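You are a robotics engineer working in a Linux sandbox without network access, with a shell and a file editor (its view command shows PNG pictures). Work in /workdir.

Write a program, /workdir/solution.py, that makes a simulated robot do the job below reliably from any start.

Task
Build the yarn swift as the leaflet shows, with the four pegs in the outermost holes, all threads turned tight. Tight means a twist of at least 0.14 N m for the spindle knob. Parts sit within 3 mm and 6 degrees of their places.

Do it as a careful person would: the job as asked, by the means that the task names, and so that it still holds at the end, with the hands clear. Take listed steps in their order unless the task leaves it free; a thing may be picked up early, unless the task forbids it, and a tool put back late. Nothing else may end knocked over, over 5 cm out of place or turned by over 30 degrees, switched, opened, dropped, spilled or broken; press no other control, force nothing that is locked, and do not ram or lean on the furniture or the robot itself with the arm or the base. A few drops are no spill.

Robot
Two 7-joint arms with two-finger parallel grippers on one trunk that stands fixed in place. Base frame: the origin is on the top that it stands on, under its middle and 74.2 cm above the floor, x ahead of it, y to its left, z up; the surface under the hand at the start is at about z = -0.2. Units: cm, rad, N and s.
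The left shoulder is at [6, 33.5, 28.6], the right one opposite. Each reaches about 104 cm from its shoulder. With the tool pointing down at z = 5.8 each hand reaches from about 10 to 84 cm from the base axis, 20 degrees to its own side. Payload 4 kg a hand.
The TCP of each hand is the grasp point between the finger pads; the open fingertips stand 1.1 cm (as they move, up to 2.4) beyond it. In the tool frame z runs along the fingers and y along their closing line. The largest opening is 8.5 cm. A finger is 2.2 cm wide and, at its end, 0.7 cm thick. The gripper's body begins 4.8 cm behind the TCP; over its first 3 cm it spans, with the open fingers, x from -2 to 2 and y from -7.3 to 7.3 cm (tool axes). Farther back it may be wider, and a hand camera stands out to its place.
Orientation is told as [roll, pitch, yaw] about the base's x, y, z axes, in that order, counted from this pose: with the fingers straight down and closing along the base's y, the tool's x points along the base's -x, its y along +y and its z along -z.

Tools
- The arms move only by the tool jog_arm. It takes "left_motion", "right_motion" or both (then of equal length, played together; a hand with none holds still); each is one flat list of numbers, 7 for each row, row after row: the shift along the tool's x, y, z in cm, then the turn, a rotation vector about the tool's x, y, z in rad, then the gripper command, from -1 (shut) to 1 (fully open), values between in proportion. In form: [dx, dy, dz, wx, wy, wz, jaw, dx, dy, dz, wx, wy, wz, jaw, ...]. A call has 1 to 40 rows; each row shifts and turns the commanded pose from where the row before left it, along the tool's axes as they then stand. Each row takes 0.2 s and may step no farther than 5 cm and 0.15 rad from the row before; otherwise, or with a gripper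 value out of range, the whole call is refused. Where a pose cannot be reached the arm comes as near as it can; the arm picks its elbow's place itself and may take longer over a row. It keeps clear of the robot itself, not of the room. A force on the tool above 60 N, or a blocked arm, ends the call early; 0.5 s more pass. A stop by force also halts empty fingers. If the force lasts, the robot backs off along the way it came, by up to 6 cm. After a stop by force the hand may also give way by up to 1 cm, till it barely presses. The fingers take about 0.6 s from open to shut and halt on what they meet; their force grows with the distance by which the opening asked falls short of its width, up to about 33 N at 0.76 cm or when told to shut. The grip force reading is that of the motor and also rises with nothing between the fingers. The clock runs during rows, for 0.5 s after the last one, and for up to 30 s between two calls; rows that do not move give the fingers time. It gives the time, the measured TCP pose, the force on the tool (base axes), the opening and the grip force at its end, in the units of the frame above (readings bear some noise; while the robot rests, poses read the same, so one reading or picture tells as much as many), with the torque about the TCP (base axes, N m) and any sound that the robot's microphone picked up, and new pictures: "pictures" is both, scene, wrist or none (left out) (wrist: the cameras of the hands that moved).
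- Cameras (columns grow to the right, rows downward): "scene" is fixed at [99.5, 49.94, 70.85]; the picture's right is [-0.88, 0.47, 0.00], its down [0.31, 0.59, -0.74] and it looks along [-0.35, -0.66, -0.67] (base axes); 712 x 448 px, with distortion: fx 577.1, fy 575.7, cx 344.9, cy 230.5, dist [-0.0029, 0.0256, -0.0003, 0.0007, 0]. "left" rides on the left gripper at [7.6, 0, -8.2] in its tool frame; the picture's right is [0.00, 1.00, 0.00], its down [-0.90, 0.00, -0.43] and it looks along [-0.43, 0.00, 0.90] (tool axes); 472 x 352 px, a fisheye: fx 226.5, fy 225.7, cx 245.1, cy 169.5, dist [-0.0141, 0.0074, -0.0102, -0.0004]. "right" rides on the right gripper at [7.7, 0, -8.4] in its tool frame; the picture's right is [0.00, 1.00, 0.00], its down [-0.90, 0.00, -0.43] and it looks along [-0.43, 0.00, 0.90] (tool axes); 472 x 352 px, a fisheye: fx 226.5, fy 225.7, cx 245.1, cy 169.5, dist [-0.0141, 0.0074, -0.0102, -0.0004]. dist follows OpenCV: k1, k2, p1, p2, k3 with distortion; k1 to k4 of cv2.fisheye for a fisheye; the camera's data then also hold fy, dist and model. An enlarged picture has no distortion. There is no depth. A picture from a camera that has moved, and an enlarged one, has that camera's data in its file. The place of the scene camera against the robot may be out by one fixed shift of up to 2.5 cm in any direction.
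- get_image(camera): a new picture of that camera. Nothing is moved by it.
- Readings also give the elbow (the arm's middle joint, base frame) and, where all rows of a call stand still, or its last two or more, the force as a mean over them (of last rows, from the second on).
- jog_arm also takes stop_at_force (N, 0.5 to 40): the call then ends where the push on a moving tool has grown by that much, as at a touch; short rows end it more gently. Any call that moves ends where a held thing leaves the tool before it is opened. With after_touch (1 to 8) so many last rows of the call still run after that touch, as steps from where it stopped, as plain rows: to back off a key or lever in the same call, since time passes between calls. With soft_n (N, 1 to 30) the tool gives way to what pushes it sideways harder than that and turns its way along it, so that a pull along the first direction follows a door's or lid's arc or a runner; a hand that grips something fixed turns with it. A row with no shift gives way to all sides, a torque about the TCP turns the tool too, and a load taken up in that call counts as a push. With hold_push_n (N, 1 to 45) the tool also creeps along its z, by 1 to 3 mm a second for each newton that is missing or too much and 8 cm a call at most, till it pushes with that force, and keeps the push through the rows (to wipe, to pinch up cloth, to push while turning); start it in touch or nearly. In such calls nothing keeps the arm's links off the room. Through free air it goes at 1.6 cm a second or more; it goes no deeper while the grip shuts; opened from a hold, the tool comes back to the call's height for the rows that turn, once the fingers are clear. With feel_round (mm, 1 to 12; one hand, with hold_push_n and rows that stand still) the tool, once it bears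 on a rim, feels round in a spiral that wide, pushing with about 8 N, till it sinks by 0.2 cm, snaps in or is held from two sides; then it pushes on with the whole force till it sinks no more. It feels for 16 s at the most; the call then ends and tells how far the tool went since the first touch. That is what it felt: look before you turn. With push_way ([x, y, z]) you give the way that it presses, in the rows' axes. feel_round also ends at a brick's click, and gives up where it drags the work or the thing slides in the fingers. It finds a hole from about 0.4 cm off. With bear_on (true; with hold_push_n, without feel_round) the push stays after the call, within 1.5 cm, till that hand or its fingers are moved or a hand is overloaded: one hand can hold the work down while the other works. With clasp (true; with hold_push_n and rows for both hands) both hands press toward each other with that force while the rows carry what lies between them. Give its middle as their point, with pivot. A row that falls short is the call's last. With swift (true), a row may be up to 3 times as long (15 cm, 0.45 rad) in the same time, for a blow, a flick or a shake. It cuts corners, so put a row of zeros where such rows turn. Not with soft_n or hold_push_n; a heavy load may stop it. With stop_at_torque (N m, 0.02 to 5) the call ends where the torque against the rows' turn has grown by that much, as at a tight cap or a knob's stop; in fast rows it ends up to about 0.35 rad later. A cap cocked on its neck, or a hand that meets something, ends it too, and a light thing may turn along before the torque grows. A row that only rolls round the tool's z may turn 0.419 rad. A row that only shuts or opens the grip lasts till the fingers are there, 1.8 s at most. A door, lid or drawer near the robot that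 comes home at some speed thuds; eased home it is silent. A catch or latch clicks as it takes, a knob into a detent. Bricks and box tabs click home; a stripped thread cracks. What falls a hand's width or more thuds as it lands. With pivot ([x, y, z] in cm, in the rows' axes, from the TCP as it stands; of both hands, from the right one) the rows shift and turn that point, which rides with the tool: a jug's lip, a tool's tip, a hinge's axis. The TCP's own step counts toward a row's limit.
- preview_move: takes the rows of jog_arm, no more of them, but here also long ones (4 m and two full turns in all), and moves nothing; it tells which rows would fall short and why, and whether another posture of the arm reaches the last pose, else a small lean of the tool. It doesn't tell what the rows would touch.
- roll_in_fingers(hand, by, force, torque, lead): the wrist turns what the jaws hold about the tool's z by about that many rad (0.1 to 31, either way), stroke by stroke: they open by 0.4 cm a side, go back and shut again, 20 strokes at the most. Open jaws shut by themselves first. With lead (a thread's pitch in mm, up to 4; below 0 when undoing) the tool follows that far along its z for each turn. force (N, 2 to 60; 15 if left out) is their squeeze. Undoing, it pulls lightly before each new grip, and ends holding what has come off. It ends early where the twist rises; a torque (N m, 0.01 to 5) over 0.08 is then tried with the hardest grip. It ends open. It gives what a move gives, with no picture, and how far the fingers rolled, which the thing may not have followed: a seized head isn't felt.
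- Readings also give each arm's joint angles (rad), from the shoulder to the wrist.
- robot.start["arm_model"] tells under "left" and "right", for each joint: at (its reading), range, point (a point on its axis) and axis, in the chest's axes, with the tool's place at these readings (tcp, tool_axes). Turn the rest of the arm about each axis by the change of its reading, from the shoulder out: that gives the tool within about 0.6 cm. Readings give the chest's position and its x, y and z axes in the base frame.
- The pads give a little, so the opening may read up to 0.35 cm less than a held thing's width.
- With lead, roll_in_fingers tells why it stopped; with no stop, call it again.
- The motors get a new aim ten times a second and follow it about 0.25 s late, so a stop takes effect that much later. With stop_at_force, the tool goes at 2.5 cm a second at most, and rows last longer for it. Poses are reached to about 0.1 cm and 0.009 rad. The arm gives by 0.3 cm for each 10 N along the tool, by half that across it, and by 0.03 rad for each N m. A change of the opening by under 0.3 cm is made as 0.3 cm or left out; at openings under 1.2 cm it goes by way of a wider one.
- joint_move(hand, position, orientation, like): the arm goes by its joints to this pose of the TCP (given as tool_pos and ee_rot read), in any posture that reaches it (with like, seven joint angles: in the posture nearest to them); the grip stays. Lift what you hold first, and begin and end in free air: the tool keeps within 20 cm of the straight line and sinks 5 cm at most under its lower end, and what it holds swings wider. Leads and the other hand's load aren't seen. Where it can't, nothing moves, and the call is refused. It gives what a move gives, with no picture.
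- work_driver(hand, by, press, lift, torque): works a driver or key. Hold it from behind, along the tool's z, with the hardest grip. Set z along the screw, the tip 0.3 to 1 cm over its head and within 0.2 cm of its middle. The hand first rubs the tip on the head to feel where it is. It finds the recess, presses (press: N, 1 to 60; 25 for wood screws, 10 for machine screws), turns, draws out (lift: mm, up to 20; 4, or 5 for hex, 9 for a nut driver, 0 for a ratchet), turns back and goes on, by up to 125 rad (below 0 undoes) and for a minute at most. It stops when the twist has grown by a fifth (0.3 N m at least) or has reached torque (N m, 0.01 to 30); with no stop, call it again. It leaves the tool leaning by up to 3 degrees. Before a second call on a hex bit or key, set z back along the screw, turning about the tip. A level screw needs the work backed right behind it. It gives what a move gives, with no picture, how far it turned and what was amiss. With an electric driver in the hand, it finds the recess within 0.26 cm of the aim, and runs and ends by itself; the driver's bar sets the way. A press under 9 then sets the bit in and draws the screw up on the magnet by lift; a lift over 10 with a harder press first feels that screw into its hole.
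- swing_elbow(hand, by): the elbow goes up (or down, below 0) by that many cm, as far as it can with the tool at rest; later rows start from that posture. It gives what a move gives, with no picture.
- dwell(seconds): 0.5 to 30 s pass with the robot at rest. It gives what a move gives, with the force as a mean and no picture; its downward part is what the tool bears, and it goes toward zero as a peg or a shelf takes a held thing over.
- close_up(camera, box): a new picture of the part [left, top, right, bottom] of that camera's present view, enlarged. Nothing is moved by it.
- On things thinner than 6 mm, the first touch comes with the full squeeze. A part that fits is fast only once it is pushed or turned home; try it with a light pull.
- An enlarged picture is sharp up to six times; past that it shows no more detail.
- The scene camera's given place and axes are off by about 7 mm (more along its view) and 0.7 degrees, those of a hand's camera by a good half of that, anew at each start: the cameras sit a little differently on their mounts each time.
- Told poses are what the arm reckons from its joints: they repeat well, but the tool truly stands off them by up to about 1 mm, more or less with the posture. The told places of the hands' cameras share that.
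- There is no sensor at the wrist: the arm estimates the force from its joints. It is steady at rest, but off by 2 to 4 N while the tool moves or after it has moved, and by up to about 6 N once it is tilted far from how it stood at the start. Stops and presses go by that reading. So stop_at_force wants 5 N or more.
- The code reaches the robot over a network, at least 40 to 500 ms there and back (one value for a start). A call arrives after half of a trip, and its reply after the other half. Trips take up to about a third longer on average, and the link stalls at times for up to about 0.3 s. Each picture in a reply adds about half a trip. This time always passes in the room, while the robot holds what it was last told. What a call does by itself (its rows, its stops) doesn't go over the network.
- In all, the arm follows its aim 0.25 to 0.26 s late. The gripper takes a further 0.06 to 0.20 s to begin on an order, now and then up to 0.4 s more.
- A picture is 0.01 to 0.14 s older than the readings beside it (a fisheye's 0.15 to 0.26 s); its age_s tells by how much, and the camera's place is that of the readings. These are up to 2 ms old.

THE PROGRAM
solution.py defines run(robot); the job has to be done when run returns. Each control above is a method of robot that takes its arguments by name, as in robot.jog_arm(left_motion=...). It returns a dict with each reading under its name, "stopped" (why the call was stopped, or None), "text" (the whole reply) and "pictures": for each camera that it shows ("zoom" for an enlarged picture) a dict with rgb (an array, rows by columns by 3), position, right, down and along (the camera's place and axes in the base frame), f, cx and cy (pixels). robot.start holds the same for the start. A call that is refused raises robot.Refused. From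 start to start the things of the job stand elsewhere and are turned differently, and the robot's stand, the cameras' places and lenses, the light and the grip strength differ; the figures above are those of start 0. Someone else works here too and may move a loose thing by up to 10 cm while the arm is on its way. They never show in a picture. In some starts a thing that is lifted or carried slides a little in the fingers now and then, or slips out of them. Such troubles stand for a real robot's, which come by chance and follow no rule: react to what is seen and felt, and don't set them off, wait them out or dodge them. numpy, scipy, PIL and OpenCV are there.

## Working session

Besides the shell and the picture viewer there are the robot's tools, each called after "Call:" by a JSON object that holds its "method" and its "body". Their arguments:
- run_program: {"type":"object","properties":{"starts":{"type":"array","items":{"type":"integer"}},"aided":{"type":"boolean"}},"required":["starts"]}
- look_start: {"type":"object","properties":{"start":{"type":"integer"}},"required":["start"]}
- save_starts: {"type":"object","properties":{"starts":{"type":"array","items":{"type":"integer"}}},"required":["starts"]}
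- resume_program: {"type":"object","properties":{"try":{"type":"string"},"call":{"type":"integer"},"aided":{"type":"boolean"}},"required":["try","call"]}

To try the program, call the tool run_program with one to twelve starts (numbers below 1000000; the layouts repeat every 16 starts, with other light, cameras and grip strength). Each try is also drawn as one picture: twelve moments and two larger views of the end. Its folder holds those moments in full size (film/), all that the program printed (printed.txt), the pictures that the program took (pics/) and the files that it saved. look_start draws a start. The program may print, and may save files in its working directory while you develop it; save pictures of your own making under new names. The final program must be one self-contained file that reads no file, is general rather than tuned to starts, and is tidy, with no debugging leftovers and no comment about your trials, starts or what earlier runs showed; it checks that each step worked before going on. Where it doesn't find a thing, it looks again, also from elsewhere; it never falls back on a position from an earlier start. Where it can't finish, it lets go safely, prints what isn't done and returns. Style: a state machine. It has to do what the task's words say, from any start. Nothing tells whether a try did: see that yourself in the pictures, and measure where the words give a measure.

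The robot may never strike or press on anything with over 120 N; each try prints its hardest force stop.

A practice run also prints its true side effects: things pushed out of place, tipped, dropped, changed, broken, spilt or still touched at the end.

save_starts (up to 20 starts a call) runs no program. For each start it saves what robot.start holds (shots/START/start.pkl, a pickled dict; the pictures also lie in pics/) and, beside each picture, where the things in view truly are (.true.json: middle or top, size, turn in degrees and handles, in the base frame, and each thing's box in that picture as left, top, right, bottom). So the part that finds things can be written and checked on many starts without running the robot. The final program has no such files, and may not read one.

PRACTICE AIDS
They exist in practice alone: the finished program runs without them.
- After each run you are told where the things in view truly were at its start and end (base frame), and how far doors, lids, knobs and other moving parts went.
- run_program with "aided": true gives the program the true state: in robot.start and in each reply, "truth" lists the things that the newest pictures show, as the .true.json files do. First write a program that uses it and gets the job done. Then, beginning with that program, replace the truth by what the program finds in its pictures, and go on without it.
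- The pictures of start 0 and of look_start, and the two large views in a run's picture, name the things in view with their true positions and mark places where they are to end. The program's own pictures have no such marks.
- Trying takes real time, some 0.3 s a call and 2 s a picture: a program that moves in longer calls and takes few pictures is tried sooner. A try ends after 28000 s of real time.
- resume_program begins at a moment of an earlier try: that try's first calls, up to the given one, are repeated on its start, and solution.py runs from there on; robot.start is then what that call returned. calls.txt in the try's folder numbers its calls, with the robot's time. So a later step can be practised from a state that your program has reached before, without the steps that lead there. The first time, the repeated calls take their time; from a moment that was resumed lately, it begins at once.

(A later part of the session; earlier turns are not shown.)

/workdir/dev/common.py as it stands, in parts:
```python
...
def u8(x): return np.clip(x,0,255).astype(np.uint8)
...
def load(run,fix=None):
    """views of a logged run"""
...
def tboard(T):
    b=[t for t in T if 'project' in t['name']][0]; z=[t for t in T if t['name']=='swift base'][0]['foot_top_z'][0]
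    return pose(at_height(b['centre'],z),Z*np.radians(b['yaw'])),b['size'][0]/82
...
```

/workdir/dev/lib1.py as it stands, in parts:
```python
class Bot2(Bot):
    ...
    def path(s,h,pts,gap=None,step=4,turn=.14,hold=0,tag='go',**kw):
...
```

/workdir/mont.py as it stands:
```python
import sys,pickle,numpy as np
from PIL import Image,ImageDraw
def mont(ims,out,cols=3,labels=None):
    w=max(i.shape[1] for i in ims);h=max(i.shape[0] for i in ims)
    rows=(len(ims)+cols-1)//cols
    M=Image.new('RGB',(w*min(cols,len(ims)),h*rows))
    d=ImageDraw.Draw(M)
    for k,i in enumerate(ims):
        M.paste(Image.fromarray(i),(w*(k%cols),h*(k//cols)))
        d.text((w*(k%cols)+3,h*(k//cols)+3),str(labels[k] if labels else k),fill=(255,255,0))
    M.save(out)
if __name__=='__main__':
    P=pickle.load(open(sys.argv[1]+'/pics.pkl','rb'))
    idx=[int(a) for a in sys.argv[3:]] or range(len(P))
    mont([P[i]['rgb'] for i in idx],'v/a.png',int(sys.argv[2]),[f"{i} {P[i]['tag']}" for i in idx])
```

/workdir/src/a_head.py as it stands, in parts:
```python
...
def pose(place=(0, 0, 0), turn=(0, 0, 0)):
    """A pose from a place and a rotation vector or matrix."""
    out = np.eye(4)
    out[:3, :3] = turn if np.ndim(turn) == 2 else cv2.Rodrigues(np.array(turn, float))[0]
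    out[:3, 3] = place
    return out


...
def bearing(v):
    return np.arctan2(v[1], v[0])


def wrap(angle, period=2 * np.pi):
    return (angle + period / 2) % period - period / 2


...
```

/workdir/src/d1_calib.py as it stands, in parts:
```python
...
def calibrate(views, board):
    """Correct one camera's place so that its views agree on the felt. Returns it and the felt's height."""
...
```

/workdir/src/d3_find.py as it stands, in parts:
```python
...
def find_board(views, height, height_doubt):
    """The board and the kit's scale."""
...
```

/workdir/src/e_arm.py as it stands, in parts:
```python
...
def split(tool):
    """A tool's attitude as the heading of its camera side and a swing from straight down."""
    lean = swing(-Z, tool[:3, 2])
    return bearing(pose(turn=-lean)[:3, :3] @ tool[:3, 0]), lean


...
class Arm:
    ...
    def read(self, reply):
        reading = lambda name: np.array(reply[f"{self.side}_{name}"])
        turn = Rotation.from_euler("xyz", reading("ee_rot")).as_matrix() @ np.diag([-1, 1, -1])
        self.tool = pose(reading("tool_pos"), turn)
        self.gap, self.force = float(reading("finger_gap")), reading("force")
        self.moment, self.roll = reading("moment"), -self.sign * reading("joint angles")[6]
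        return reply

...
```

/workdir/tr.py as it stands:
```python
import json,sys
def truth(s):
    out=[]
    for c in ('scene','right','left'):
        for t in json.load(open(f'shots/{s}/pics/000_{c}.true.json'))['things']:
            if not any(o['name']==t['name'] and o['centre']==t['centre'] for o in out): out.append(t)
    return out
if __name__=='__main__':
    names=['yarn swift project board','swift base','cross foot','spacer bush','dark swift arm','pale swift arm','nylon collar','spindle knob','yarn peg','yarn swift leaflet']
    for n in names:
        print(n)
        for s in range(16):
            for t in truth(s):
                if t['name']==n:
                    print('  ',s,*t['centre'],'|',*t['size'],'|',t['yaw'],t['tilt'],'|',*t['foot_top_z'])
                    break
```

```bash
cd /workdir && cat dev/common.py dev/e7.py dev/tail.py; for d in runs/015_*; do echo $d; cat $d/notes.txt; done
```

```text
import glob,pickle,sys,time,json
import numpy as np
sys.path.insert(0,'/workdir')
np.set_printoptions(precision=3,suppress=True,linewidth=170)
for f in sorted(glob.glob('/workdir/src/*.py')):
    exec(compile(open(f).read(),f,'exec'),globals())
from mont import mont
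from tr import truth
from PIL import Image
def rpose(r,h): return pose(r[h+'_tool_pos'],Rotation.from_euler('xyz',r[h+'_ee_rot']).as_matrix()@np.diag([-1.,1,-1]))
def u8(x): return np.clip(x,0,255).astype(np.uint8)
def things(t): return t['things'] if isinstance(t,dict) else t
def load(run,fix=None):
    """views of a logged run"""
    start,log=pickle.load(open(glob.glob(f'/workdir/runs/{run}')[0]+'/log.pkl','rb'))
    out=[];last=start;tr=start.get('truth')
    for i,(name,kw,r,tag) in enumerate([('start',{},start,'start')]+log):
        if 'left_tool_pos' in r: last=r
        tr=r.get('truth',tr)
        for k,p in r.get('pictures',{}).items():
            h=kw['camera'] if k=='zoom' else k
            if h=='scene': continue
            v=View(p,fix[h] if fix else np.eye(4),rpose(last,h),last[h+'_finger_gap']); v.side=h; v.tag=tag; v.truth=tr and things(tr); v.call=i
            out.append(v)
    return out
def tboard(T):
    b=[t for t in T if 'project' in t['name']][0]; z=[t for t in T if t['name']=='swift base'][0]['foot_top_z'][0]
    return pose(at_height(b['centre'],z),Z*np.radians(b['yaw'])),b['size'][0]/82
def draw(v,bodies,others=(),k=1,crop=None):
    im=cv2.resize(u8(v.rgb),None,fx=k,fy=k,interpolation=cv2.INTER_CUBIC); allp=[]
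    for b in bodies:
        p,_=edges_in_sight(b,v,[o for o in list(others)+list(bodies) if o is not b])
        for q in v.project(p)[0]:
            q=((q+.5)*k-.5).round().astype(int); allp.append(q); im[max(q[1]-1,0):q[1]+1,max(q[0]-1,0):q[0]+1]=(0,255,0)
    if crop and allp:
        c=np.clip(np.mean(allp,0).astype(int),crop//2,np.array(im.shape[1::-1])-crop//2); im=im[c[1]-crop//2:c[1]+crop//2,c[0]-crop//2:c[0]+crop//2]
    return im
NAMES={'swift base':'base','cross foot':'cross foot','spacer bush':'bush','dark swift arm':'dark arm','pale swift arm':'pale arm','nylon collar':'collar','spindle knob':'knob','yarn peg':'peg'}
def tbody(t,K):
    sh=K[NAMES[t['name']]]; return Body(sh,pose(np.array(t['centre'])-sh.middle*(4.6 if 'base' in t['name'] else 1),Z*np.radians(t['yaw'])))
def calibrated(run,st):
    V=load(run); B,s=tboard(truth(st)); K=kit(s); fix={}
    for h in('left','right'): fix[h],z=calibrate([v for v in V if v.side==h and v.tag=='survey'],Body(K['board'],B))
    return load(run,fix),B,s
def note(*w): print(*w)
def run(robot):
    arms=L,R=Arm(robot,'left'),Arm(robot,'right')
    views=[a.first_view for a in arms]
    for a in arms:
        g=tool_pose((45,26*a.sign,33),0,.25)
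        note(a.move(g,rest=1)); robot.tag='lookout'; views.append(a.look())
    board,s=find_board(views,.5,.4); B=board.pose; note(B[:3,3],bearing(B[:3,0]),s)
    R.move(R.rest_pose())
    for arm in arms:
        end=np.sign(B[1,0])*arm.sign
        for tw,lean,d,x in ((-1.9,.4,28,12),(-1.,-.15,23,18),(0,.35,23,18),(1.,-.15,23,18),(1.9,.4,28,26)):
            g=arm.viewpoint(apply(B,X*x*end),d,tw*arm.sign,lean)
            g=shifted(g,Z*max(0,16-g[2,3]))
            st=arm.move(g,rest=1)
            robot.tag='survey'; arm.look()
            note(arm.side,st,'strain',arm.strain(g),g[:3,3],'err',arm.tool[:3,3]-g[:3,3],robot.log[-2][2][arm.side+'_joint angles'],robot.log[-2][2]['time_s'])
        if arm is L: arm.move(shifted(arm.aim,10*Z),arm.rest_pose())


# ---- dev only
import pickle as _pk, time as _tm, traceback as _tb
np.set_printoptions(precision=3, suppress=True, linewidth=200)
class _Logged:
    def __init__(s, robot):
        s._r = robot; s.start = robot.start; s.Refused = robot.Refused; s.log = []; s.tag=''
    def __getstate__(s): return {}
    def __setstate__(s, d): pass
    def __getattr__(s, name):
        if name.startswith('_'): raise AttributeError(name)
        f = getattr(s._r, name)
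        def call(**kw):
            r = f(**kw); s.log.append((name, kw, r, s.tag)); return r
        return call
_run = run
def run(robot):
    L = _Logged(robot); t = _tm.time()
    try: _run(L)
    finally:
        _pk.dump((L.start, L.log), open('log.pkl', 'wb'))
        print('real', round(_tm.time() - t), 'cpu', round(_tm.process_time()), 'calls', len(L.log), 'from', round(t) % 10000)
runs/015_start17
None
None
[(0.21, 0.47), (0.18, 0.4), (0.14, 0.4), (0.08, 0.25), (0.17, 0.51), (0.1, 0.32), (0.13, 0.4), (0.08, 0.24)]
[56.802 -2.53  -1.023] 1.5004860724326858 0.9685143977082856
left None strain 0.44838511213675275 [59.292 11.143 16.21 ] err [-0.022  0.047 -0.07 ] [-0.101, 1.054, -0.866, 0.96, 0.344, 1.477, 1.801] 21.6
left None strain 0.07695023551421187 [59.066 11.361 16.   ] err [0.044 0.019 0.05 ] [0.244, 0.864, -0.456, 1.094, 0.456, 1.377, 0.637] 24.2
left None strain 0.0245725377921449 [56.201 16.086 16.   ] err [0.009 0.074 0.07 ] [0.133, 0.485, -0.262, 1.833, 0.267, 0.497, -0.222] 26.9
left None strain 0.07689472755501114 [61.345 18.026 16.   ] err [ 0.025  0.024 -0.01 ] [0.171, 0.82, -0.065, 1.101, -0.07, 1.318, -0.864] 29.6
left None strain 0.4536271968620407 [58.948 21.058 16.21 ] err [0.022 0.012 0.04 ] [0.586, 0.834, 0.368, 1.168, 0.091, 1.354, -2.047] 32.4
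right None strain 0.4548029981551473 [ 57.606 -16.395  16.183] err [0.044 0.035 0.017] [-0.206, 0.948, -0.756, 1.136, 0.223, 1.37, 1.861] 40.9
right None strain 0.0757815599602823 [ 56.834 -16.647  16.   ] err [ 0.076 -0.033 -0.02 ] [0.195, 0.752, -0.335, 1.283, 0.346, 1.258, 0.67] 43.8
right None strain 0.2051196611912752 [ 53.5   -21.077  16.   ] err [ 0.04  -0.083 -0.02 ] [0.129, 0.403, -0.141, 1.962, 0.127, 0.433, -0.101] 46.4
right None strain 0.07557307235550836 [ 58.488 -23.262  16.   ] err [ 0.002 -0.058  0.01 ] [0.15, 0.724, 0.068, 1.29, -0.166, 1.234, -0.777] 49.1
right None strain 0.46277032524209843 [ 55.484 -26.007  16.183] err [ 0.046  0.047 -0.003] [0.637, 0.768, 0.543, 1.365, -0.002, 1.257, -1.99] 52.0
runs/015_start18
None
None
[(0.21, 0.43), (0.2, 0.4), (0.15, 0.39), (0.15, 0.38), (0.08, 0.28), (0.11, 0.37), (0.12, 0.4), (0.12, 0.41)]
[59.169  4.927 -0.801] 1.4969209066593345 0.971052958655992
left None strain 0.44921772861973563 [61.452 18.747 16.469] err [ 0.048 -0.057 -0.079] [0.042, 0.902, -0.072, 0.988, -0.284, 1.471, 2.164] 21.4
left None strain 0.0768542775921265 [62.095 18.947 16.   ] err [-0.015 -0.077 -0.04 ] [0.473, 0.836, 0.361, 1.098, -0.145, 1.325, 1.025] 24.2
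left None strain 0.02042650093742989 [58.607 23.282 16.   ] err [0.043 0.048 0.01 ] [0.529, 0.508, 0.504, 1.829, -0.508, 0.559, 0.464] 27.0
left None strain 0.07672782926924643 [63.407 25.966 16.   ] err [-0.047  0.014 -0.01 ] [0.372, 0.899, 0.717, 1.096, -0.634, 1.461, -0.518] 29.7
left None strain 0.4516377895853097 [61.693 28.616 16.469] err [ 0.037 -0.056 -0.019] [0.705, 1.058, 1.14, 1.101, -0.518, 1.489, -1.644] 32.6
right None strain 0.5256896678236936 [60.097 -8.805 16.386] err [-0.007  0.055 -0.116] [-0.003, 1.058, -0.749, 0.862, 0.257, 1.511, 1.866] 41.1
right None strain 0.07742934382588537 [58.622 -9.077 16.   ] err [ 0.008 -0.003  0.04 ] [0.344, 0.855, -0.325, 1.073, 0.363, 1.365, 0.707] 43.8
right None strain 0.012140996827708233 [ 55.852 -13.82   16.   ] err [-0.002 -0.06  -0.01 ] [0.244, 0.485, -0.166, 1.817, 0.164, 0.501, -0.129] 46.5
right None strain 0.07740335343560269 [ 61.105 -15.377  16.   ] err [-0.035  0.037 -0.05 ] [0.264, 0.829, 0.035, 1.079, -0.143, 1.335, -0.819] 49.2
right None strain 0.4563618587582752 [ 57.475 -18.483  16.386] err [0.045 0.023 0.014] [0.709, 0.831, 0.496, 1.206, 0.007, 1.335, -1.991] 52.1
runs/015_start21
None
None
[(0.25, 0.45), (0.22, 0.4), (0.11, 0.34), (0.1, 0.32), (0.12, 0.39), (0.09, 0.3), (0.12, 0.37), (0.09, 0.29)]
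[58.974  9.277  0.536] 1.5741914732687794 0.9747278063648924
left None strain 0.45356559523868967 [60.215 23.357 17.786] err [ 0.015  0.023 -0.026] [-0.028, 0.829, -0.033, 1.091, -0.314, 1.445, 2.204] 21.2
left None strain 0.07619576784465323 [60.722 23.557 16.   ] err [-0.062  0.023  0.02 ] [0.431, 0.785, 0.396, 1.21, -0.161, 1.274, 1.037] 24.0
left None strain 0.125924852725074 [56.881 27.512 16.   ] err [0.029 0.058 0.04 ] [0.489, 0.468, 0.539, 1.908, -0.538, 0.529, 0.506] 26.5
left None strain 0.07621107002858951 [61.542 30.47  16.   ] err [-0.002 -0.01  -0.02 ] [0.332, 0.852, 0.738, 1.21, -0.63, 1.412, -0.48] 29.1
left None strain 0.455803351906762 [59.765 32.996 17.786] err [0.035 0.044 0.044] [0.682, 1.026, 1.196, 1.189, -0.524, 1.478, -1.604] 31.9
right None strain 0.7117916027599427 [60.024 -4.703 17.734] err [ 0.056 -0.097  0.016] [0.117, 1.08, -0.682, 0.714, 0.213, 1.607, 1.894] 41.4
right None strain 0.07969787765995093 [59.586 -4.757 16.   ] err [-0.026 -0.003  0.06 ] [0.435, 0.92, -0.278, 0.923, 0.333, 1.433, 0.756] 44.0
right None strain 2.7102739018946172e-08 [57.079 -9.667 16.   ] err [ 0.021  0.037 -0.11 ] [0.347, 0.534, -0.112, 1.726, 0.108, 0.534, -0.075] 47.3
right None strain 0.07832621774447987 [ 62.412 -10.875  16.   ] err [-0.072 -0.045 -0.09 ] [0.349, 0.901, 0.091, 0.934, -0.187, 1.414, -0.812] 50.0
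right None strain 0.45212441637922335 [ 59.094 -14.153  17.734] err [-0.024  0.073  0.006] [0.754, 0.888, 0.532, 1.049, -0.035, 1.435, -1.957] 52.8
runs/015_start23
None
None
[(0.26, 0.48), (0.21, 0.39), (0.13, 0.35), (0.09, 0.25), (0.13, 0.37), (0.09, 0.26), (0.12, 0.36), (0.13, 0.41)]
[56.872 -7.622  1.016] 1.6489087122286672 0.9408046590894406
left None strain 0.49889315900859216 [57.758  5.861 18.245] err [-0.008  0.049  0.005] [0.091, 0.986, -0.6, 0.883, 0.12, 1.52, 1.922] 21.4
left None strain 0.0767645896283676 [56.057  6.185 16.   ] err [-0.007 -0.045  0.09 ] [0.469, 0.813, -0.18, 1.126, 0.251, 1.321, 0.764] 23.9
left None strain 0.05725792911699282 [53.69  11.203 16.   ] err [ 0.03   0.077 -0.02 ] [0.408, 0.461, -0.016, 1.852, 0.0, 0.48, 0.017] 26.5
left None strain 0.0766103223287611 [58.985 12.582 16.   ] err [0.025 0.018 0.03 ] [0.396, 0.803, 0.195, 1.14, -0.26, 1.321, -0.731] 29.0
left None strain 0.45825241218678087 [54.865 15.926 18.245] err [ 0.005 -0.046  0.005] [0.878, 0.812, 0.688, 1.262, -0.103, 1.347, -1.897] 31.7
right None strain 0.45442649047393885 [ 59.211 -21.696  18.202] err [-0.041  0.016  0.008] [-0.354, 0.983, -0.925, 1.098, 0.344, 1.443, 1.772] 40.1
right None strain 0.07649343290156423 [ 59.915 -21.896  16.   ] err [-0.055  0.026 -0.02 ] [0.028, 0.815, -0.487, 1.21, 0.463, 1.323, 0.607] 42.8
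right None strain 0.12837096397874503 [ 56.154 -25.882  16.   ] err [ 0.016 -0.038  0.02 ] [-0.072, 0.447, -0.281, 1.904, 0.281, 0.468, -0.237] 45.2
right None strain 0.07651173945937723 [ 60.933 -28.585  16.   ] err [-0.023  0.135 -0.07 ] [-0.037, 0.771, -0.108, 1.206, -0.042, 1.265, -0.876] 47.7
right None strain 0.4555636265329593 [ 59.731 -31.148  18.202] err [-0.021  0.038  0.008] [0.398, 0.801, 0.361, 1.164, 0.103, 1.389, -2.049] 50.3
runs/015_start24
None
None
[(0.2, 0.42), (0.17, 0.35), (0.13, 0.32), (0.12, 0.3), (0.12, 0.38), (0.11, 0.35), (0.07, 0.26), (0.07, 0.29)]
[60.073  1.692  0.547] 1.5722965067474293 0.9308147327516954
left None strain 0.4960868536603847 [61.557 15.557 17.817] err [ 0.023 -0.077 -0.087] [-0.223, 1.157, -1.19, 0.888, 0.62, 1.602, 1.658] 21.5
left None strain 0.07723745399579666 [61.388 15.728 16.   ] err [-0.038  0.002  0.07 ] [0.033, 0.969, -0.824, 1.054, 0.742, 1.492, 0.489] 24.0
left None strain 3.33188036433778e-09 [58.109 20.187 16.   ] err [-0.029  0.033  0.03 ] [-0.218, 0.581, -0.67, 1.799, 0.677, 0.6, -0.571] 26.6
left None strain 0.07720841941599635 [63.093 22.562 16.   ] err [-0.003  0.028  0.02 ] [-0.098, 0.892, -0.503, 1.052, 0.265, 1.356, -1.075] 29.1
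left None strain 0.4522049601988304 [60.564 25.358 17.817] err [0.026 0.002 0.053] [0.291, 0.826, -0.072, 1.098, 0.391, 1.452, -2.229] 31.9
right None strain 0.5954279074798857 [ 61.846 -12.201  17.743] err [0.004 0.041 0.037] [-0.058, 1.059, -0.763, 0.808, 0.264, 1.566, 1.862] 41.0
right None strain 0.07791794164155456 [ 61.165 -12.46   16.   ] err [ 0.015 -0.13   0.06 ] [0.255, 0.883, -0.37, 1.021, 0.393, 1.393, 0.702] 43.5
right None strain 4.682502081751027e-08 [ 58.028 -17.     16.   ] err [-0.048  0.02  -0.06 ] [0.171, 0.506, -0.182, 1.784, 0.19, 0.515, -0.154] 46.8
right None strain 0.07780890697583714 [ 63.156 -18.877  16.   ] err [-0.046  0.077 -0.02 ] [0.19, 0.857, 0.016, 1.023, -0.126, 1.363, -0.836] 49.4
right None strain 0.4531767385077922 [ 60.492 -21.754  17.743] err [ 0.018 -0.006  0.007] [0.597, 0.859, 0.466, 1.089, 0.019, 1.41, -1.986] 52.1
runs/015_start27
None
None
[(0.18, 0.37), (0.18, 0.37), (0.09, 0.3), (0.06, 0.21), (0.07, 0.25), (0.1, 0.38), (0.09, 0.34), (0.06, 0.24)]
[56.398 -4.104 -0.101] 1.6701830480037552 0.9892302457598132
left None strain 0.4508417920872114 [56.92   9.493 17.154] err [ 0.02  -0.003 -0.014] [-0.037, 0.963, -0.707, 1.031, 0.192, 1.433, 1.878] 22.4
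left None strain 0.07589413343702764 [55.373  9.694 16.   ] err [ 0.017 -0.004 -0.01 ] [0.367, 0.768, -0.269, 1.236, 0.309, 1.271, 0.705] 25.6
left None strain 0.14436190030644808 [52.759 14.545 16.   ] err [-0.039  0.025  0.04 ] [0.314, 0.422, -0.079, 1.92, 0.082, 0.454, -0.066] 28.8
left None strain 0.07594102464026727 [58.035 16.211 16.   ] err [ 0.015 -0.011 -0.09 ] [0.309, 0.756, 0.122, 1.232, -0.202, 1.269, -0.759] 32.0
left None strain 0.461320820013527 [54.047 19.396 17.154] err [0.023 0.004 0.006] [0.794, 0.763, 0.59, 1.358, -0.031, 1.276, -1.958] 35.4
right None strain 0.45341268291060804 [ 59.171 -18.075  17.094] err [-0.011  0.045 -0.044] [-0.269, 1.011, -0.906, 1.065, 0.347, 1.445, 1.784] 44.5
right None strain 0.0767758296329192 [ 59.589 -18.279  16.   ] err [ 0.001 -0.051  0.   ] [0.101, 0.826, -0.475, 1.182, 0.459, 1.337, 0.614] 47.9
right None strain 0.10997167363012715 [ 56.055 -22.504  16.   ] err [ 0.015 -0.006  0.02 ] [0.003, 0.456, -0.272, 1.888, 0.274, 0.475, -0.234] 51.2
right None strain 0.07669820790525268 [ 60.997 -24.847  16.   ] err [ 0.023  0.007 -0.04 ] [0.033, 0.784, -0.099, 1.18, -0.047, 1.279, -0.874] 54.5
right None strain 0.45576815391777353 [ 59.629 -27.486  17.094] err [ 0.011 -0.054 -0.004] [0.471, 0.817, 0.372, 1.176, 0.094, 1.361, -2.049] 57.9
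runs/015_start29
None
None
[(0.23, 0.46), (0.18, 0.36), (0.19, 0.4), (0.17, 0.36), (0.12, 0.39), (0.09, 0.3), (0.07, 0.27), (0.1, 0.35)]
[57.597  1.953 -0.163] 1.5349139782886134 0.9347905584391142
left None strain 0.45059880575164757 [59.557 15.801 17.085] err [ 0.003 -0.021  0.035] [-0.222, 1.04, -0.942, 1.016, 0.389, 1.473, 1.761] 21.9
left None strain 0.07659295422447769 [59.558 15.989 16.   ] err [-0.068 -0.039  0.02 ] [0.129, 0.85, -0.518, 1.15, 0.496, 1.363, 0.6] 24.8
left None strain 0.07330352106543829 [56.298 20.453 16.   ] err [-0.008 -0.003 -0.04 ] [0.016, 0.473, -0.312, 1.866, 0.321, 0.49, -0.278] 27.5
left None strain 0.07655386944253942 [61.29  22.782 16.   ] err [ 0.    -0.112 -0.04 ] [0.047, 0.801, -0.147, 1.152, -0.014, 1.29, -0.899] 30.1
left None strain 0.45498069175062555 [59.06  25.59  17.085] err [-0.03  -0.02  -0.045] [0.471, 0.801, 0.29, 1.194, 0.147, 1.356, -2.087] 33.0
right None strain 0.45057277932312884 [ 58.919 -11.834  17.016] err [-0.039 -0.056 -0.056] [-0.063, 0.976, -0.665, 0.986, 0.162, 1.452, 1.902] 42.3
right None strain 0.07675026531811108 [ 57.939 -12.121  16.   ] err [ 0.071 -0.029 -0.02 ] [0.335, 0.801, -0.227, 1.164, 0.288, 1.306, 0.737] 44.9
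right None strain 0.09914566466661492 [ 54.956 -16.758  16.   ] err [-0.006  0.018 -0.1  ] [0.274, 0.449, -0.054, 1.878, 0.044, 0.468, -0.021] 48.3
right None strain 0.07662352109749494 [ 60.1   -18.563  16.   ] err [0.    0.063 0.03 ] [0.272, 0.782, 0.157, 1.176, -0.23, 1.297, -0.749] 50.9
right None strain 0.45859331228730515 [ 56.991 -21.543  17.016] err [-0.041 -0.017 -0.106] [0.731, 0.817, 0.623, 1.269, -0.07, 1.312, -1.932] 53.8
runs/015_start41
None
None
[(0.16, 0.4), (0.17, 0.43), (0.08, 0.34), (0.06, 0.23), (0.08, 0.34), (0.05, 0.21), (0.08, 0.36), (0.06, 0.27)]
[51.933 -8.901  1.22 ] -0.7847911096945176 0.9740809970461101
left None strain 0.4592444824519006 [45.536  0.733 18.459] err [-0.016 -0.063 -0.009] [0.141, 0.843, -0.709, 1.248, 0.14, 1.347, 1.895] 22.3
left None strain 0.07240238279505215 [38.536 -0.297 16.   ] err [-0.006  0.017  0.05 ] [0.689, 0.604, -0.29, 1.559, 0.304, 1.126, 0.642] 24.9
left None strain 0.43721466626372757 [37.709  5.158 16.   ] err [0.051 0.042 0.06 ] [0.62, 0.276, -0.112, 2.168, 0.077, 0.347, -0.056] 27.5
left None strain 0.0723891407657225 [43.216  4.93  16.   ] err [-0.006 -0.04  -0.02 ] [0.634, 0.585, 0.099, 1.562, -0.182, 1.108, -0.728] 30.1
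left None strain 0.4930822623371535 [32.627  7.263 18.459] err [0.013 0.067 0.071] [1.389, 0.476, 0.517, 1.803, 0.129, 1.122, -2.149] 32.8
right None strain 0.44963863660923975 [ 61.876 -19.421  18.417] err [ 0.044 -0.109  0.013] [-0.248, 1.033, -0.883, 0.927, 0.344, 1.527, 1.796] 41.4
right None strain 0.22807283358169889 [ 66.141 -17.846  16.   ] err [ 0.009 -0.054  0.04 ] [0.152, 0.986, -0.438, 0.82, 0.466, 1.508, 0.712] 44.0
right None strain 5.00605646691991e-10 [ 62.597 -22.044  16.   ] err [-0.017 -0.056  0.01 ] [-0.009, 0.578, -0.298, 1.67, 0.309, 0.578, -0.243] 46.8
right None strain 0.22756256730281815 [ 67.489 -24.53   16.   ] err [ 0.001 -0.02  -0.02 ] [0.04, 0.955, -0.105, 0.826, -0.033, 1.461, -0.899] 49.4
right None strain 0.7638093087267882 [ 67.072 -25.992  18.417] err [-0.022  0.012  0.003] [0.382, 1.0, 0.314, 0.728, 0.101, 1.602, -1.997] 52.0
```

```bash
cd /workdir; ls runs/015_start27; cat runs/015_start27/printed.txt; cat tr.py mont.py last.sh
```

```text
calls.txt
film
film.png
log.pkl
notes.txt
pics
printed.txt
solution.py
real 83 cpu 4 calls 26 from 1076
import json,sys
def truth(s):
    out=[]
    for c in ('scene','right','left'):
        for t in json.load(open(f'shots/{s}/pics/000_{c}.true.json'))['things']:
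            if not any(o['name']==t['name'] and o['centre']==t['centre'] for o in out): out.append(t)
    return out
if __name__=='__main__':
    names=['yarn swift project board','swift base','cross foot','spacer bush','dark swift arm','pale swift arm','nylon collar','spindle knob','yarn peg','yarn swift leaflet']
    for n in names:
        print(n)
        for s in range(16):
            for t in truth(s):
                if t['name']==n:
                    print('  ',s,*t['centre'],'|',*t['size'],'|',t['yaw'],t['tilt'],'|',*t['foot_top_z'])
                    break
import sys,pickle,numpy as np
from PIL import Image,ImageDraw
def mont(ims,out,cols=3,labels=None):
    w=max(i.shape[1] for i in ims);h=max(i.shape[0] for i in ims)
    rows=(len(ims)+cols-1)//cols
    M=Image.new('RGB',(w*min(cols,len(ims)),h*rows))
    d=ImageDraw.Draw(M)
    for k,i in enumerate(ims):
        M.paste(Image.fromarray(i),(w*(k%cols),h*(k//cols)))
        d.text((w*(k%cols)+3,h*(k//cols)+3),str(labels[k] if labels else k),fill=(255,255,0))
    M.save(out)
if __name__=='__main__':
    P=pickle.load(open(sys.argv[1]+'/pics.pkl','rb'))
    idx=[int(a) for a in sys.argv[3:]] or range(len(P))
    mont([P[i]['rgb'] for i in idx],'v/a.png',int(sys.argv[2]),[f"{i} {P[i]['tag']}" for i in idx])
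d=$(ls -d runs/* | tail -${1:-1} | head -1); echo $d; sed -E 's/^go err \[[^]]*\] \[[^]]*\]//; s/ \[\]$//; s/; the commanded pose[^"]*//' $d/printed.txt | cut -c1-${2:-400}
```

View /workdir/runs/015_start27/film.png

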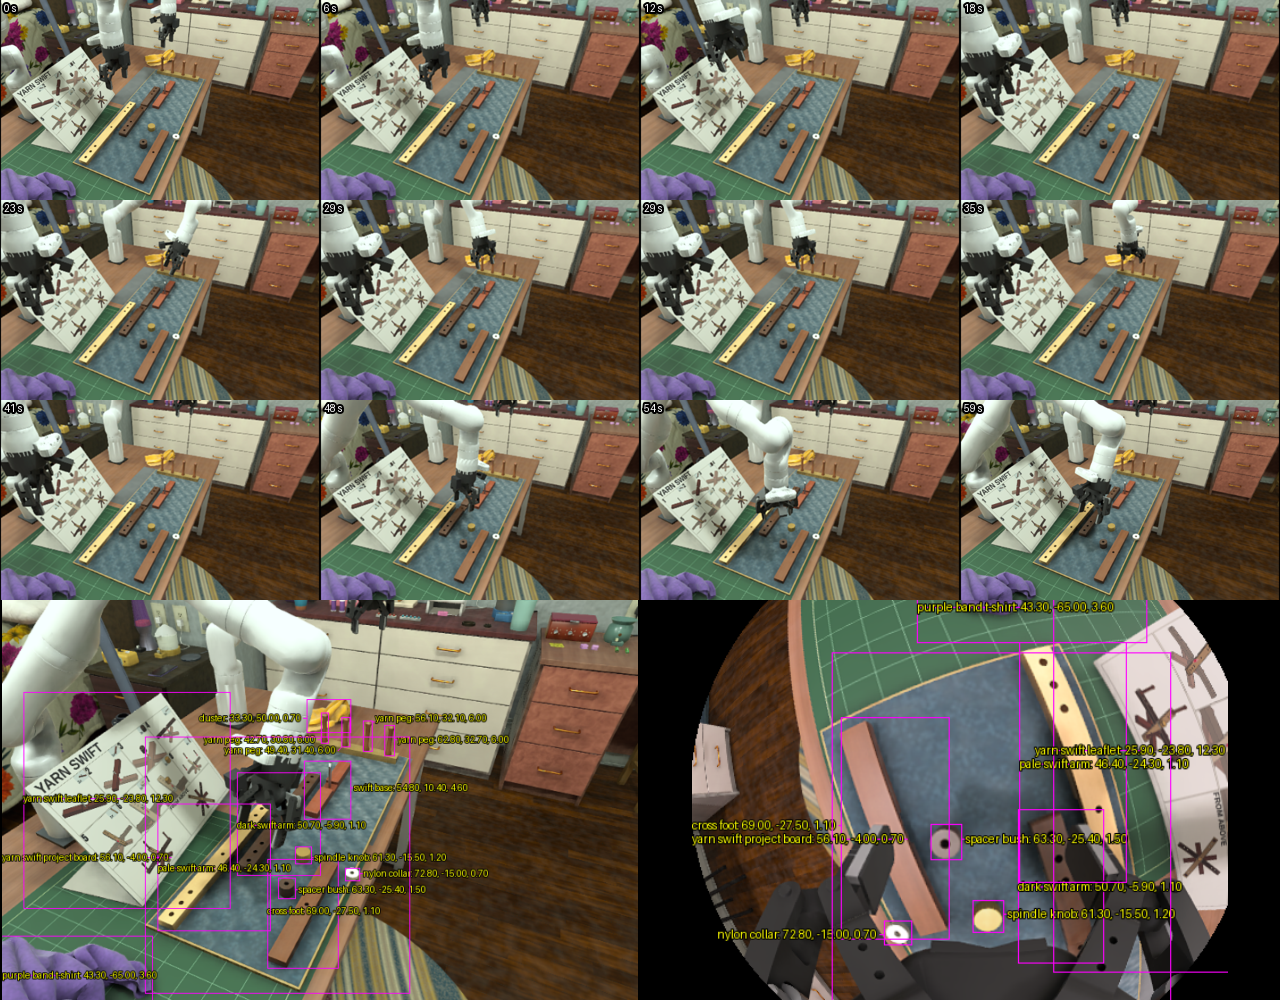

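```bash
cd /workdir && grep -l "amp knob" -r shots/*/pics/*.json runs/*/pics/*.json 2>/dev/null | head; python3 - <<'E'
import pickle
start,log=pickle.load(open('runs/015_start27/log.pkl','rb'))
seen={}
for r in [start]+[l[2] for l in log]:
    t=r.get('truth')
    if not t: continue
    t=t['things'] if isinstance(t,dict) else t
    for x in t: seen.setdefault(x['name'],set()).add(tuple(x['centre']))
for k,v in seen.items(): print(k,v)
for l in log:
    if 'sound' in l[2]['text'] or 'thud' in l[2]['text']: print(l[0],l[2]['text'][:600])
print(log[0][2]['text'])
E
cat runs/015_start27/calls.txt | cut -c1-150; ls runs/015_start27/film
```

```text
cross foot {(69.0, -27.5, 1.1)}
spacer bush {(63.3, -25.4, 1.5)}
dark swift arm {(50.7, -5.9, 1.1)}
pale swift arm {(46.4, -24.3, 1.1)}
nylon collar {(72.8, -15.0, 0.7)}
yarn peg {(49.4, 31.4, 6.0), (62.8, 32.7, 6.0), (42.7, 30.8, 6.0), (56.1, 32.1, 6.0)}
spindle knob {(61.3, -15.5, 1.2)}
swift base {(54.8, 10.4, 4.6)}
yarn swift leaflet {(25.9, -23.8, 12.3)}
yarn swift project board {(56.1, -4.0, 0.7)}
duster {(33.3, 50.0, 0.7)}
purple band t-shirt {(43.3, -65.0, 3.6)}
time_s: 5.5
left_tool_pos: [44.97, 26.02, 33.0]
left_ee_rot: [0.004, 0.253, -3.14]
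left_force: [-0.8, -0.8, -0.6]
left_moment: [0.25, -0.16, 0.14]
left_finger_gap: 8.52
left_grip_force: 0.0
left_joint angles: [0.005, 0.042, -0.216, 1.777, 0.07, 1.077, -0.248]
left_elbow: [7.58, 33.49, 70.6]
right_tool_pos: [50.25, -20.77, 24.82]
right_ee_rot: [0.0, -0.002, 0.0]
right_force: [0.0, 0.1, 0.0]
right_moment: [-0.04, 0.0, 0.01]
right_finger_gap: 8.52
right_grip_force: 0.0
right_joint angles: [-0.258, 0.541, -0.84, 1.518, 0.414, 1.265, 2.506]
right_elbow: [26.4, -39.11, 64.91]
left joints allow a turn about the tool's z of: [3.316, -2.793]
chest position: [0.01, 0.01, 28.6]
chest axes: [[1.0, 0.0, 0.0], [0.0, 1.0, 0.0], [0.0, 0.0, 1.0]]
1 5.5 s jog_arm
2 5.9 s get_image
3 11.8 s jog_arm
4 12.2 s get_image
5 17.7 s jog_arm
6 22.4 s jog_arm
7 22.8 s get_image
8 25.6 s jog_arm
9 26.0 s get_image
10 28.8 s jog_arm
11 29.2 s get_image
12 32.0 s jog_arm
13 32.4 s get_image
14 35.4 s jog_arm
15 35.8 s get_image
16 41.0 s jog_arm
17 44.5 s jog_arm
18 44.8 s get_image
19 47.9 s jog_arm
20 48.2 s get_image
21 51.2 s jog_arm
22 51.6 s get_image
23 54.5 s jog_arm
24 54.8 s get_image
25 57.9 s jog_arm
26 58.4 s get_image
00_0s.png
01_6s.png
02_12s.png
03_18s.png
04_23s.png
05_29s.png
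06_29s.png
07_35s.png
08_41s.png
09_48s.png
10_54s.png
11_59s.png
```

```bash
cd /workdir && cat > solution.py <<'E'
def run(robot):
    robot.dwell(seconds=3)
E
```

```text
(no output)
```

Call:
{"method": "run_program", "body": {"starts": [27,11], "aided": true}}

```text
start 27: the program ran to its end; ended at 4 s after 1 calls; force stops 0; side effects: none; picture: runs/016_start27/film.png
truly, at the start (base frame, cm): cross foot middle [69.0, -27.5, 1.1], turned 95.0 degrees; spacer bush middle [63.3, -25.4, 1.5], turned 112.0 degrees; dark swift arm middle [50.7, -5.9, 1.1], turned -84.0 degrees; pale swift arm middle [46.4, -24.3, 1.1], turned 95.0 degrees; nylon collar middle [72.8, -15.0, 0.7], turned 158.0 degrees; yarn peg middle [62.8, 32.7, 6.0], turned 95.0 degrees; yarn peg middle [56.1, 32.1, 6.0], turned 95.0 degrees; yarn peg middle [49.4, 31.4, 6.0], turned 95.0 degrees; yarn peg middle [42.7, 30.8, 6.0], turned 95.0 degrees; spindle knob middle [61.3, -15.5, 1.2], turned 126.0 degrees; swift base middle [54.8, 10.4, 4.6], turned 95.0 degrees; yarn swift leaflet middle [25.9, -23.8, 12.3], turned 103.0 degrees; yarn swift project board middle [56.1, -4.0, 0.7], turned 95.0 degrees; duster middle [33.3, 50.0, 0.7], its own corners [[39.3, 48.5, 0.4], [37.9, 56.6, -0.7], [25.9, 42.7, -0.7], [31.8, 36.1, -0.5]], 32% lying open
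truly, at the end (base frame, cm): cross foot middle [69.0, -27.5, 1.1], turned 95.0 degrees; spacer bush middle [63.3, -25.4, 1.5], turned 112.0 degrees; dark swift arm middle [50.7, -5.9, 1.1], turned -84.0 degrees; pale swift arm middle [46.4, -24.3, 1.1], turned 95.0 degrees; nylon collar middle [72.8, -15.0, 0.7], turned 158.0 degrees; yarn peg middle [62.8, 32.7, 6.0], turned 95.0 degrees; yarn peg middle [56.1, 32.1, 6.0], turned 95.0 degrees; yarn peg middle [49.4, 31.4, 6.0], turned 95.0 degrees; yarn peg middle [42.7, 30.8, 6.0], turned 95.0 degrees; spindle knob middle [61.3, -15.5, 1.2], turned 126.0 degrees; swift base middle [54.8, 10.4, 4.6], turned 95.0 degrees; yarn swift leaflet middle [25.9, -23.8, 12.3], turned 103.0 degrees; yarn swift project board middle [56.1, -4.0, 0.7], turned 95.0 degrees; duster middle [33.3, 50.0, 0.7], its own corners [[39.3, 48.5, 0.4], [37.9, 56.6, -0.7], [25.9, 42.7, -0.7], [31.8, 36.1, -0.5]], 32% lying open

start 11: the program ran to its end; ended at 4 s after 1 calls; force stops 0; side effects: none; picture: runs/016_start11/film.png
truly, at the start (base frame, cm): cross foot middle [69.0, -27.5, 1.1], turned 95.0 degrees; spacer bush middle [63.3, -25.4, 1.5], turned 112.0 degrees; dark swift arm middle [50.7, -5.9, 1.1], turned -84.0 degrees; pale swift arm middle [46.4, -24.3, 1.1], turned 95.0 degrees; nylon collar middle [72.8, -15.0, 0.7], turned 158.0 degrees; yarn peg middle [62.8, 32.7, 6.0], turned 95.0 degrees; yarn peg middle [56.1, 32.1, 6.0], turned 95.0 degrees; yarn peg middle [49.4, 31.4, 6.0], turned 95.0 degrees; yarn peg middle [42.7, 30.8, 6.0], turned 95.0 degrees; spindle knob middle [61.3, -15.5, 1.2], turned 126.0 degrees; yarn swift leaflet middle [25.9, -23.8, 12.3], turned 103.0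 degrees; yarn swift project board middle [56.1, -4.0, 0.7], turned 95.0 degrees; swift base middle [54.8, 10.4, 4.6], turned 95.0 degrees; duster middle [33.3, 50.0, 0.7], its own corners [[39.3, 48.5, 0.4], [37.9, 56.6, -0.7], [25.9, 42.7, -0.7], [31.8, 36.1, -0.5]], 32% lying open
truly, at the end (base frame, cm): cross foot middle [69.0, -27.5, 1.1], turned 95.0 degrees; spacer bush middle [63.3, -25.4, 1.5], turned 112.0 degrees; dark swift arm middle [50.7, -5.9, 1.1], turned -84.0 degrees; pale swift arm middle [46.4, -24.3, 1.1], turned 95.0 degrees; nylon collar middle [72.8, -15.0, 0.7], turned 158.0 degrees; yarn peg middle [62.8, 32.7, 6.0], turned 95.0 degrees; yarn peg middle [56.1, 32.1, 6.0], turned 95.0 degrees; yarn peg middle [49.4, 31.4, 6.0], turned 95.0 degrees; yarn peg middle [42.7, 30.8, 6.0], turned 95.0 degrees; spindle knob middle [61.3, -15.5, 1.2], turned 126.0 degrees; yarn swift leaflet middle [25.9, -23.8, 12.3], turned 103.0 degrees; yarn swift project board middle [56.1, -4.0, 0.7], turned 95.0 degrees; swift base middle [54.8, 10.4, 4.6], turned 95.0 degrees; duster middle [33.3, 50.0, 0.7], its own corners [[39.3, 48.5, 0.4], [37.9, 56.6, -0.7], [25.9, 42.7, -0.7], [31.8, 36.1, -0.5]], 32% lying open
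```

```bash
cd /workdir && cat > solution.py <<'E'
def run(robot):
    robot.dwell(seconds=30)
    robot.dwell(seconds=30)
E
python3 - <<'E'
exec(open('dev/common.py').read())
V=load('015_start27')
mont([u8(v.rgb) for v in V[:9]],'v/a.png',3,[v.side+' '+v.tag for v in V])
E
```

```text
(no output)
```

Call:
{"method": "run_program", "body": {"starts": [27], "aided": true}}

```text
start 27: the program ran to its end; ended at 62 s after 2 calls; force stops 0; side effects: wj amp knob tipped; wj amp knob on the floor; picture: runs/017_start27/film.png
truly, at the start (base frame, cm): cross foot middle [69.0, -27.5, 1.1], turned 95.0 degrees; spacer bush middle [63.3, -25.4, 1.5], turned 112.0 degrees; dark swift arm middle [50.7, -5.9, 1.1], turned -84.0 degrees; pale swift arm middle [46.4, -24.3, 1.1], turned 95.0 degrees; nylon collar middle [72.8, -15.0, 0.7], turned 158.0 degrees; yarn peg middle [62.8, 32.7, 6.0], turned 95.0 degrees; yarn peg middle [56.1, 32.1, 6.0], turned 95.0 degrees; yarn peg middle [49.4, 31.4, 6.0], turned 95.0 degrees; yarn peg middle [42.7, 30.8, 6.0], turned 95.0 degrees; spindle knob middle [61.3, -15.5, 1.2], turned 126.0 degrees; swift base middle [54.8, 10.4, 4.6], turned 95.0 degrees; yarn swift leaflet middle [25.9, -23.8, 12.3], turned 103.0 degrees; yarn swift project board middle [56.1, -4.0, 0.7], turned 95.0 degrees; duster middle [33.3, 50.0, 0.7], its own corners [[39.3, 48.5, 0.4], [37.9, 56.6, -0.7], [25.9, 42.7, -0.7], [31.8, 36.1, -0.5]], 32% lying open
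truly, at the end (base frame, cm): cross foot middle [69.0, -27.5, 1.1], turned 95.0 degrees; spacer bush middle [63.3, -25.4, 1.5], turned 112.0 degrees; dark swift arm middle [50.7, -5.9, 1.1], turned -84.0 degrees; pale swift arm middle [46.4, -24.3, 1.1], turned 95.0 degrees; nylon collar middle [72.8, -15.0, 0.7], turned 158.0 degrees; yarn peg middle [62.8, 32.7, 6.0], turned 95.0 degrees; yarn peg middle [56.1, 32.1, 6.0], turned 95.0 degrees; yarn peg middle [49.4, 31.4, 6.0], turned 95.0 degrees; yarn peg middle [42.7, 30.8, 6.0], turned 95.0 degrees; spindle knob middle [61.3, -15.5, 1.2], turned 126.0 degrees; swift base middle [54.8, 10.4, 4.6], turned 95.0 degrees; yarn swift leaflet middle [25.9, -23.8, 12.3], turned 103.0 degrees; yarn swift project board middle [56.1, -4.0, 0.7], turned 95.0 degrees; duster middle [33.3, 50.0, 0.7], its own corners [[39.3, 48.5, 0.4], [37.9, 56.6, -0.7], [25.9, 42.7, -0.7], [31.8, 36.1, -0.5]], 32% lying open
```

View /workdir/v/a.png

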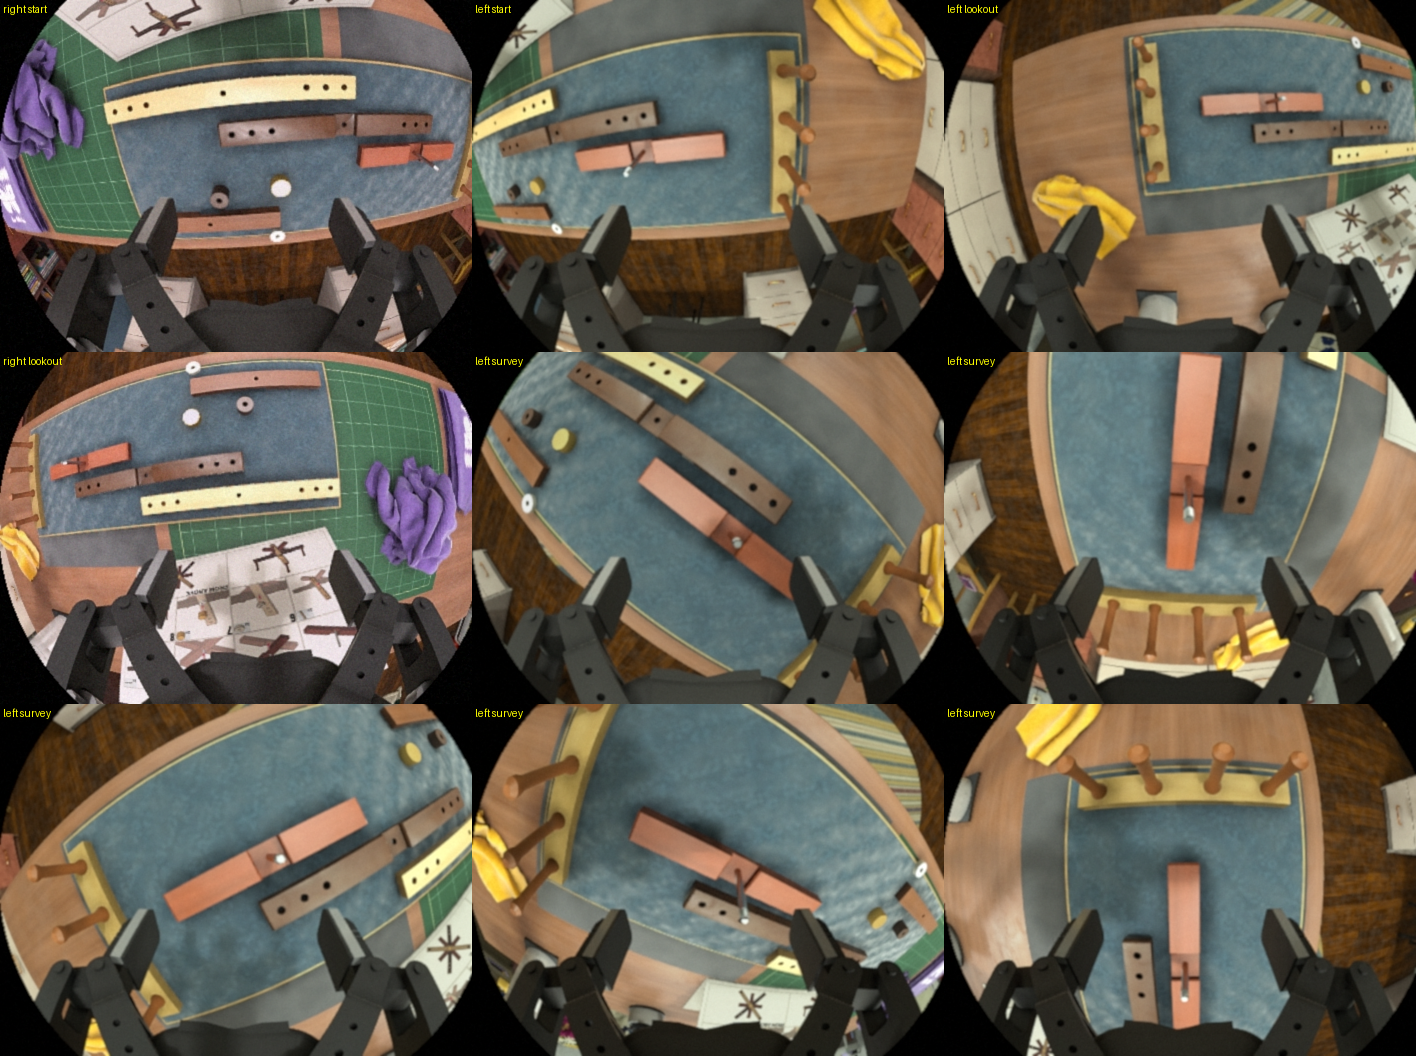

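```bash
cd /workdir
cat > dev/t12.py <<'E'
exec(open('dev/common.py').read())
import os
out={}
for d in sorted(glob.glob('runs/015_*')):
    run=os.path.basename(d); st=int(run.split('start')[1])
    V=load(run); TB,ts=tboard(truth(st%16))
    note=lambda *a:None
    t=time.time()
    board,s=find_board([v for v in V if v.tag in('start','lookout')],.5,.4)
    fix={};zs=[]
    for h in('left','right'):
        fix[h],z=calibrate([v for v in V if v.side==h and v.tag=='survey'],board); zs.append(z)
    V=load(run,fix)
    b2,s2=find_board(V,np.mean(zs),0.)
    print(st,'z',np.array(zs)-TB[2,3],'board',b2.place-TB[:3,3],'yaw',round(np.degrees(wrap(bearing(b2.pose[:3,0])-bearing(TB[:3,0]))),1),'s',round(s2/ts,4),round(b2.support,2),round(time.time()-t,1))
    out[run]=(fix,b2.pose,s2)
pickle.dump(out,open('dev/cal.pkl','wb'))
E
python3 dev/t12.py
```

```text
17 z [-0.107 -0.159] board [-0.05  -0.102 -0.133] yaw -0.0 s 1.002 0.49 13.9
18 z [-0.096 -0.164] board [ 0.034 -0.084 -0.13 ] yaw 0.6 s 1.0054 0.5 13.0
21 z [0.01  0.132] board [-0.037 -0.002  0.071] yaw -0.1 s 0.9973 0.5 11.4
23 z [0.013 0.177] board [0.039 0.004 0.095] yaw -0.2 s 0.9969 0.47 13.8
24 z [-0.125  0.022] board [-0.174  0.013 -0.051] yaw -0.1 s 0.9979 0.43 11.9
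27 z [-0.051 -0.098] board [ 0.133 -0.014 -0.075] yaw 0.4 s 0.998 0.55 12.2
29 z [-0.043 -0.106] board [-0.063  0.01  -0.075] yaw -0.0 s 0.9995 0.5 12.6
41 z [-0.002 -0.02 ] board [ 2.491 -2.493 -0.011] yaw 0.2 s 0.9991 0.45 14.4
```

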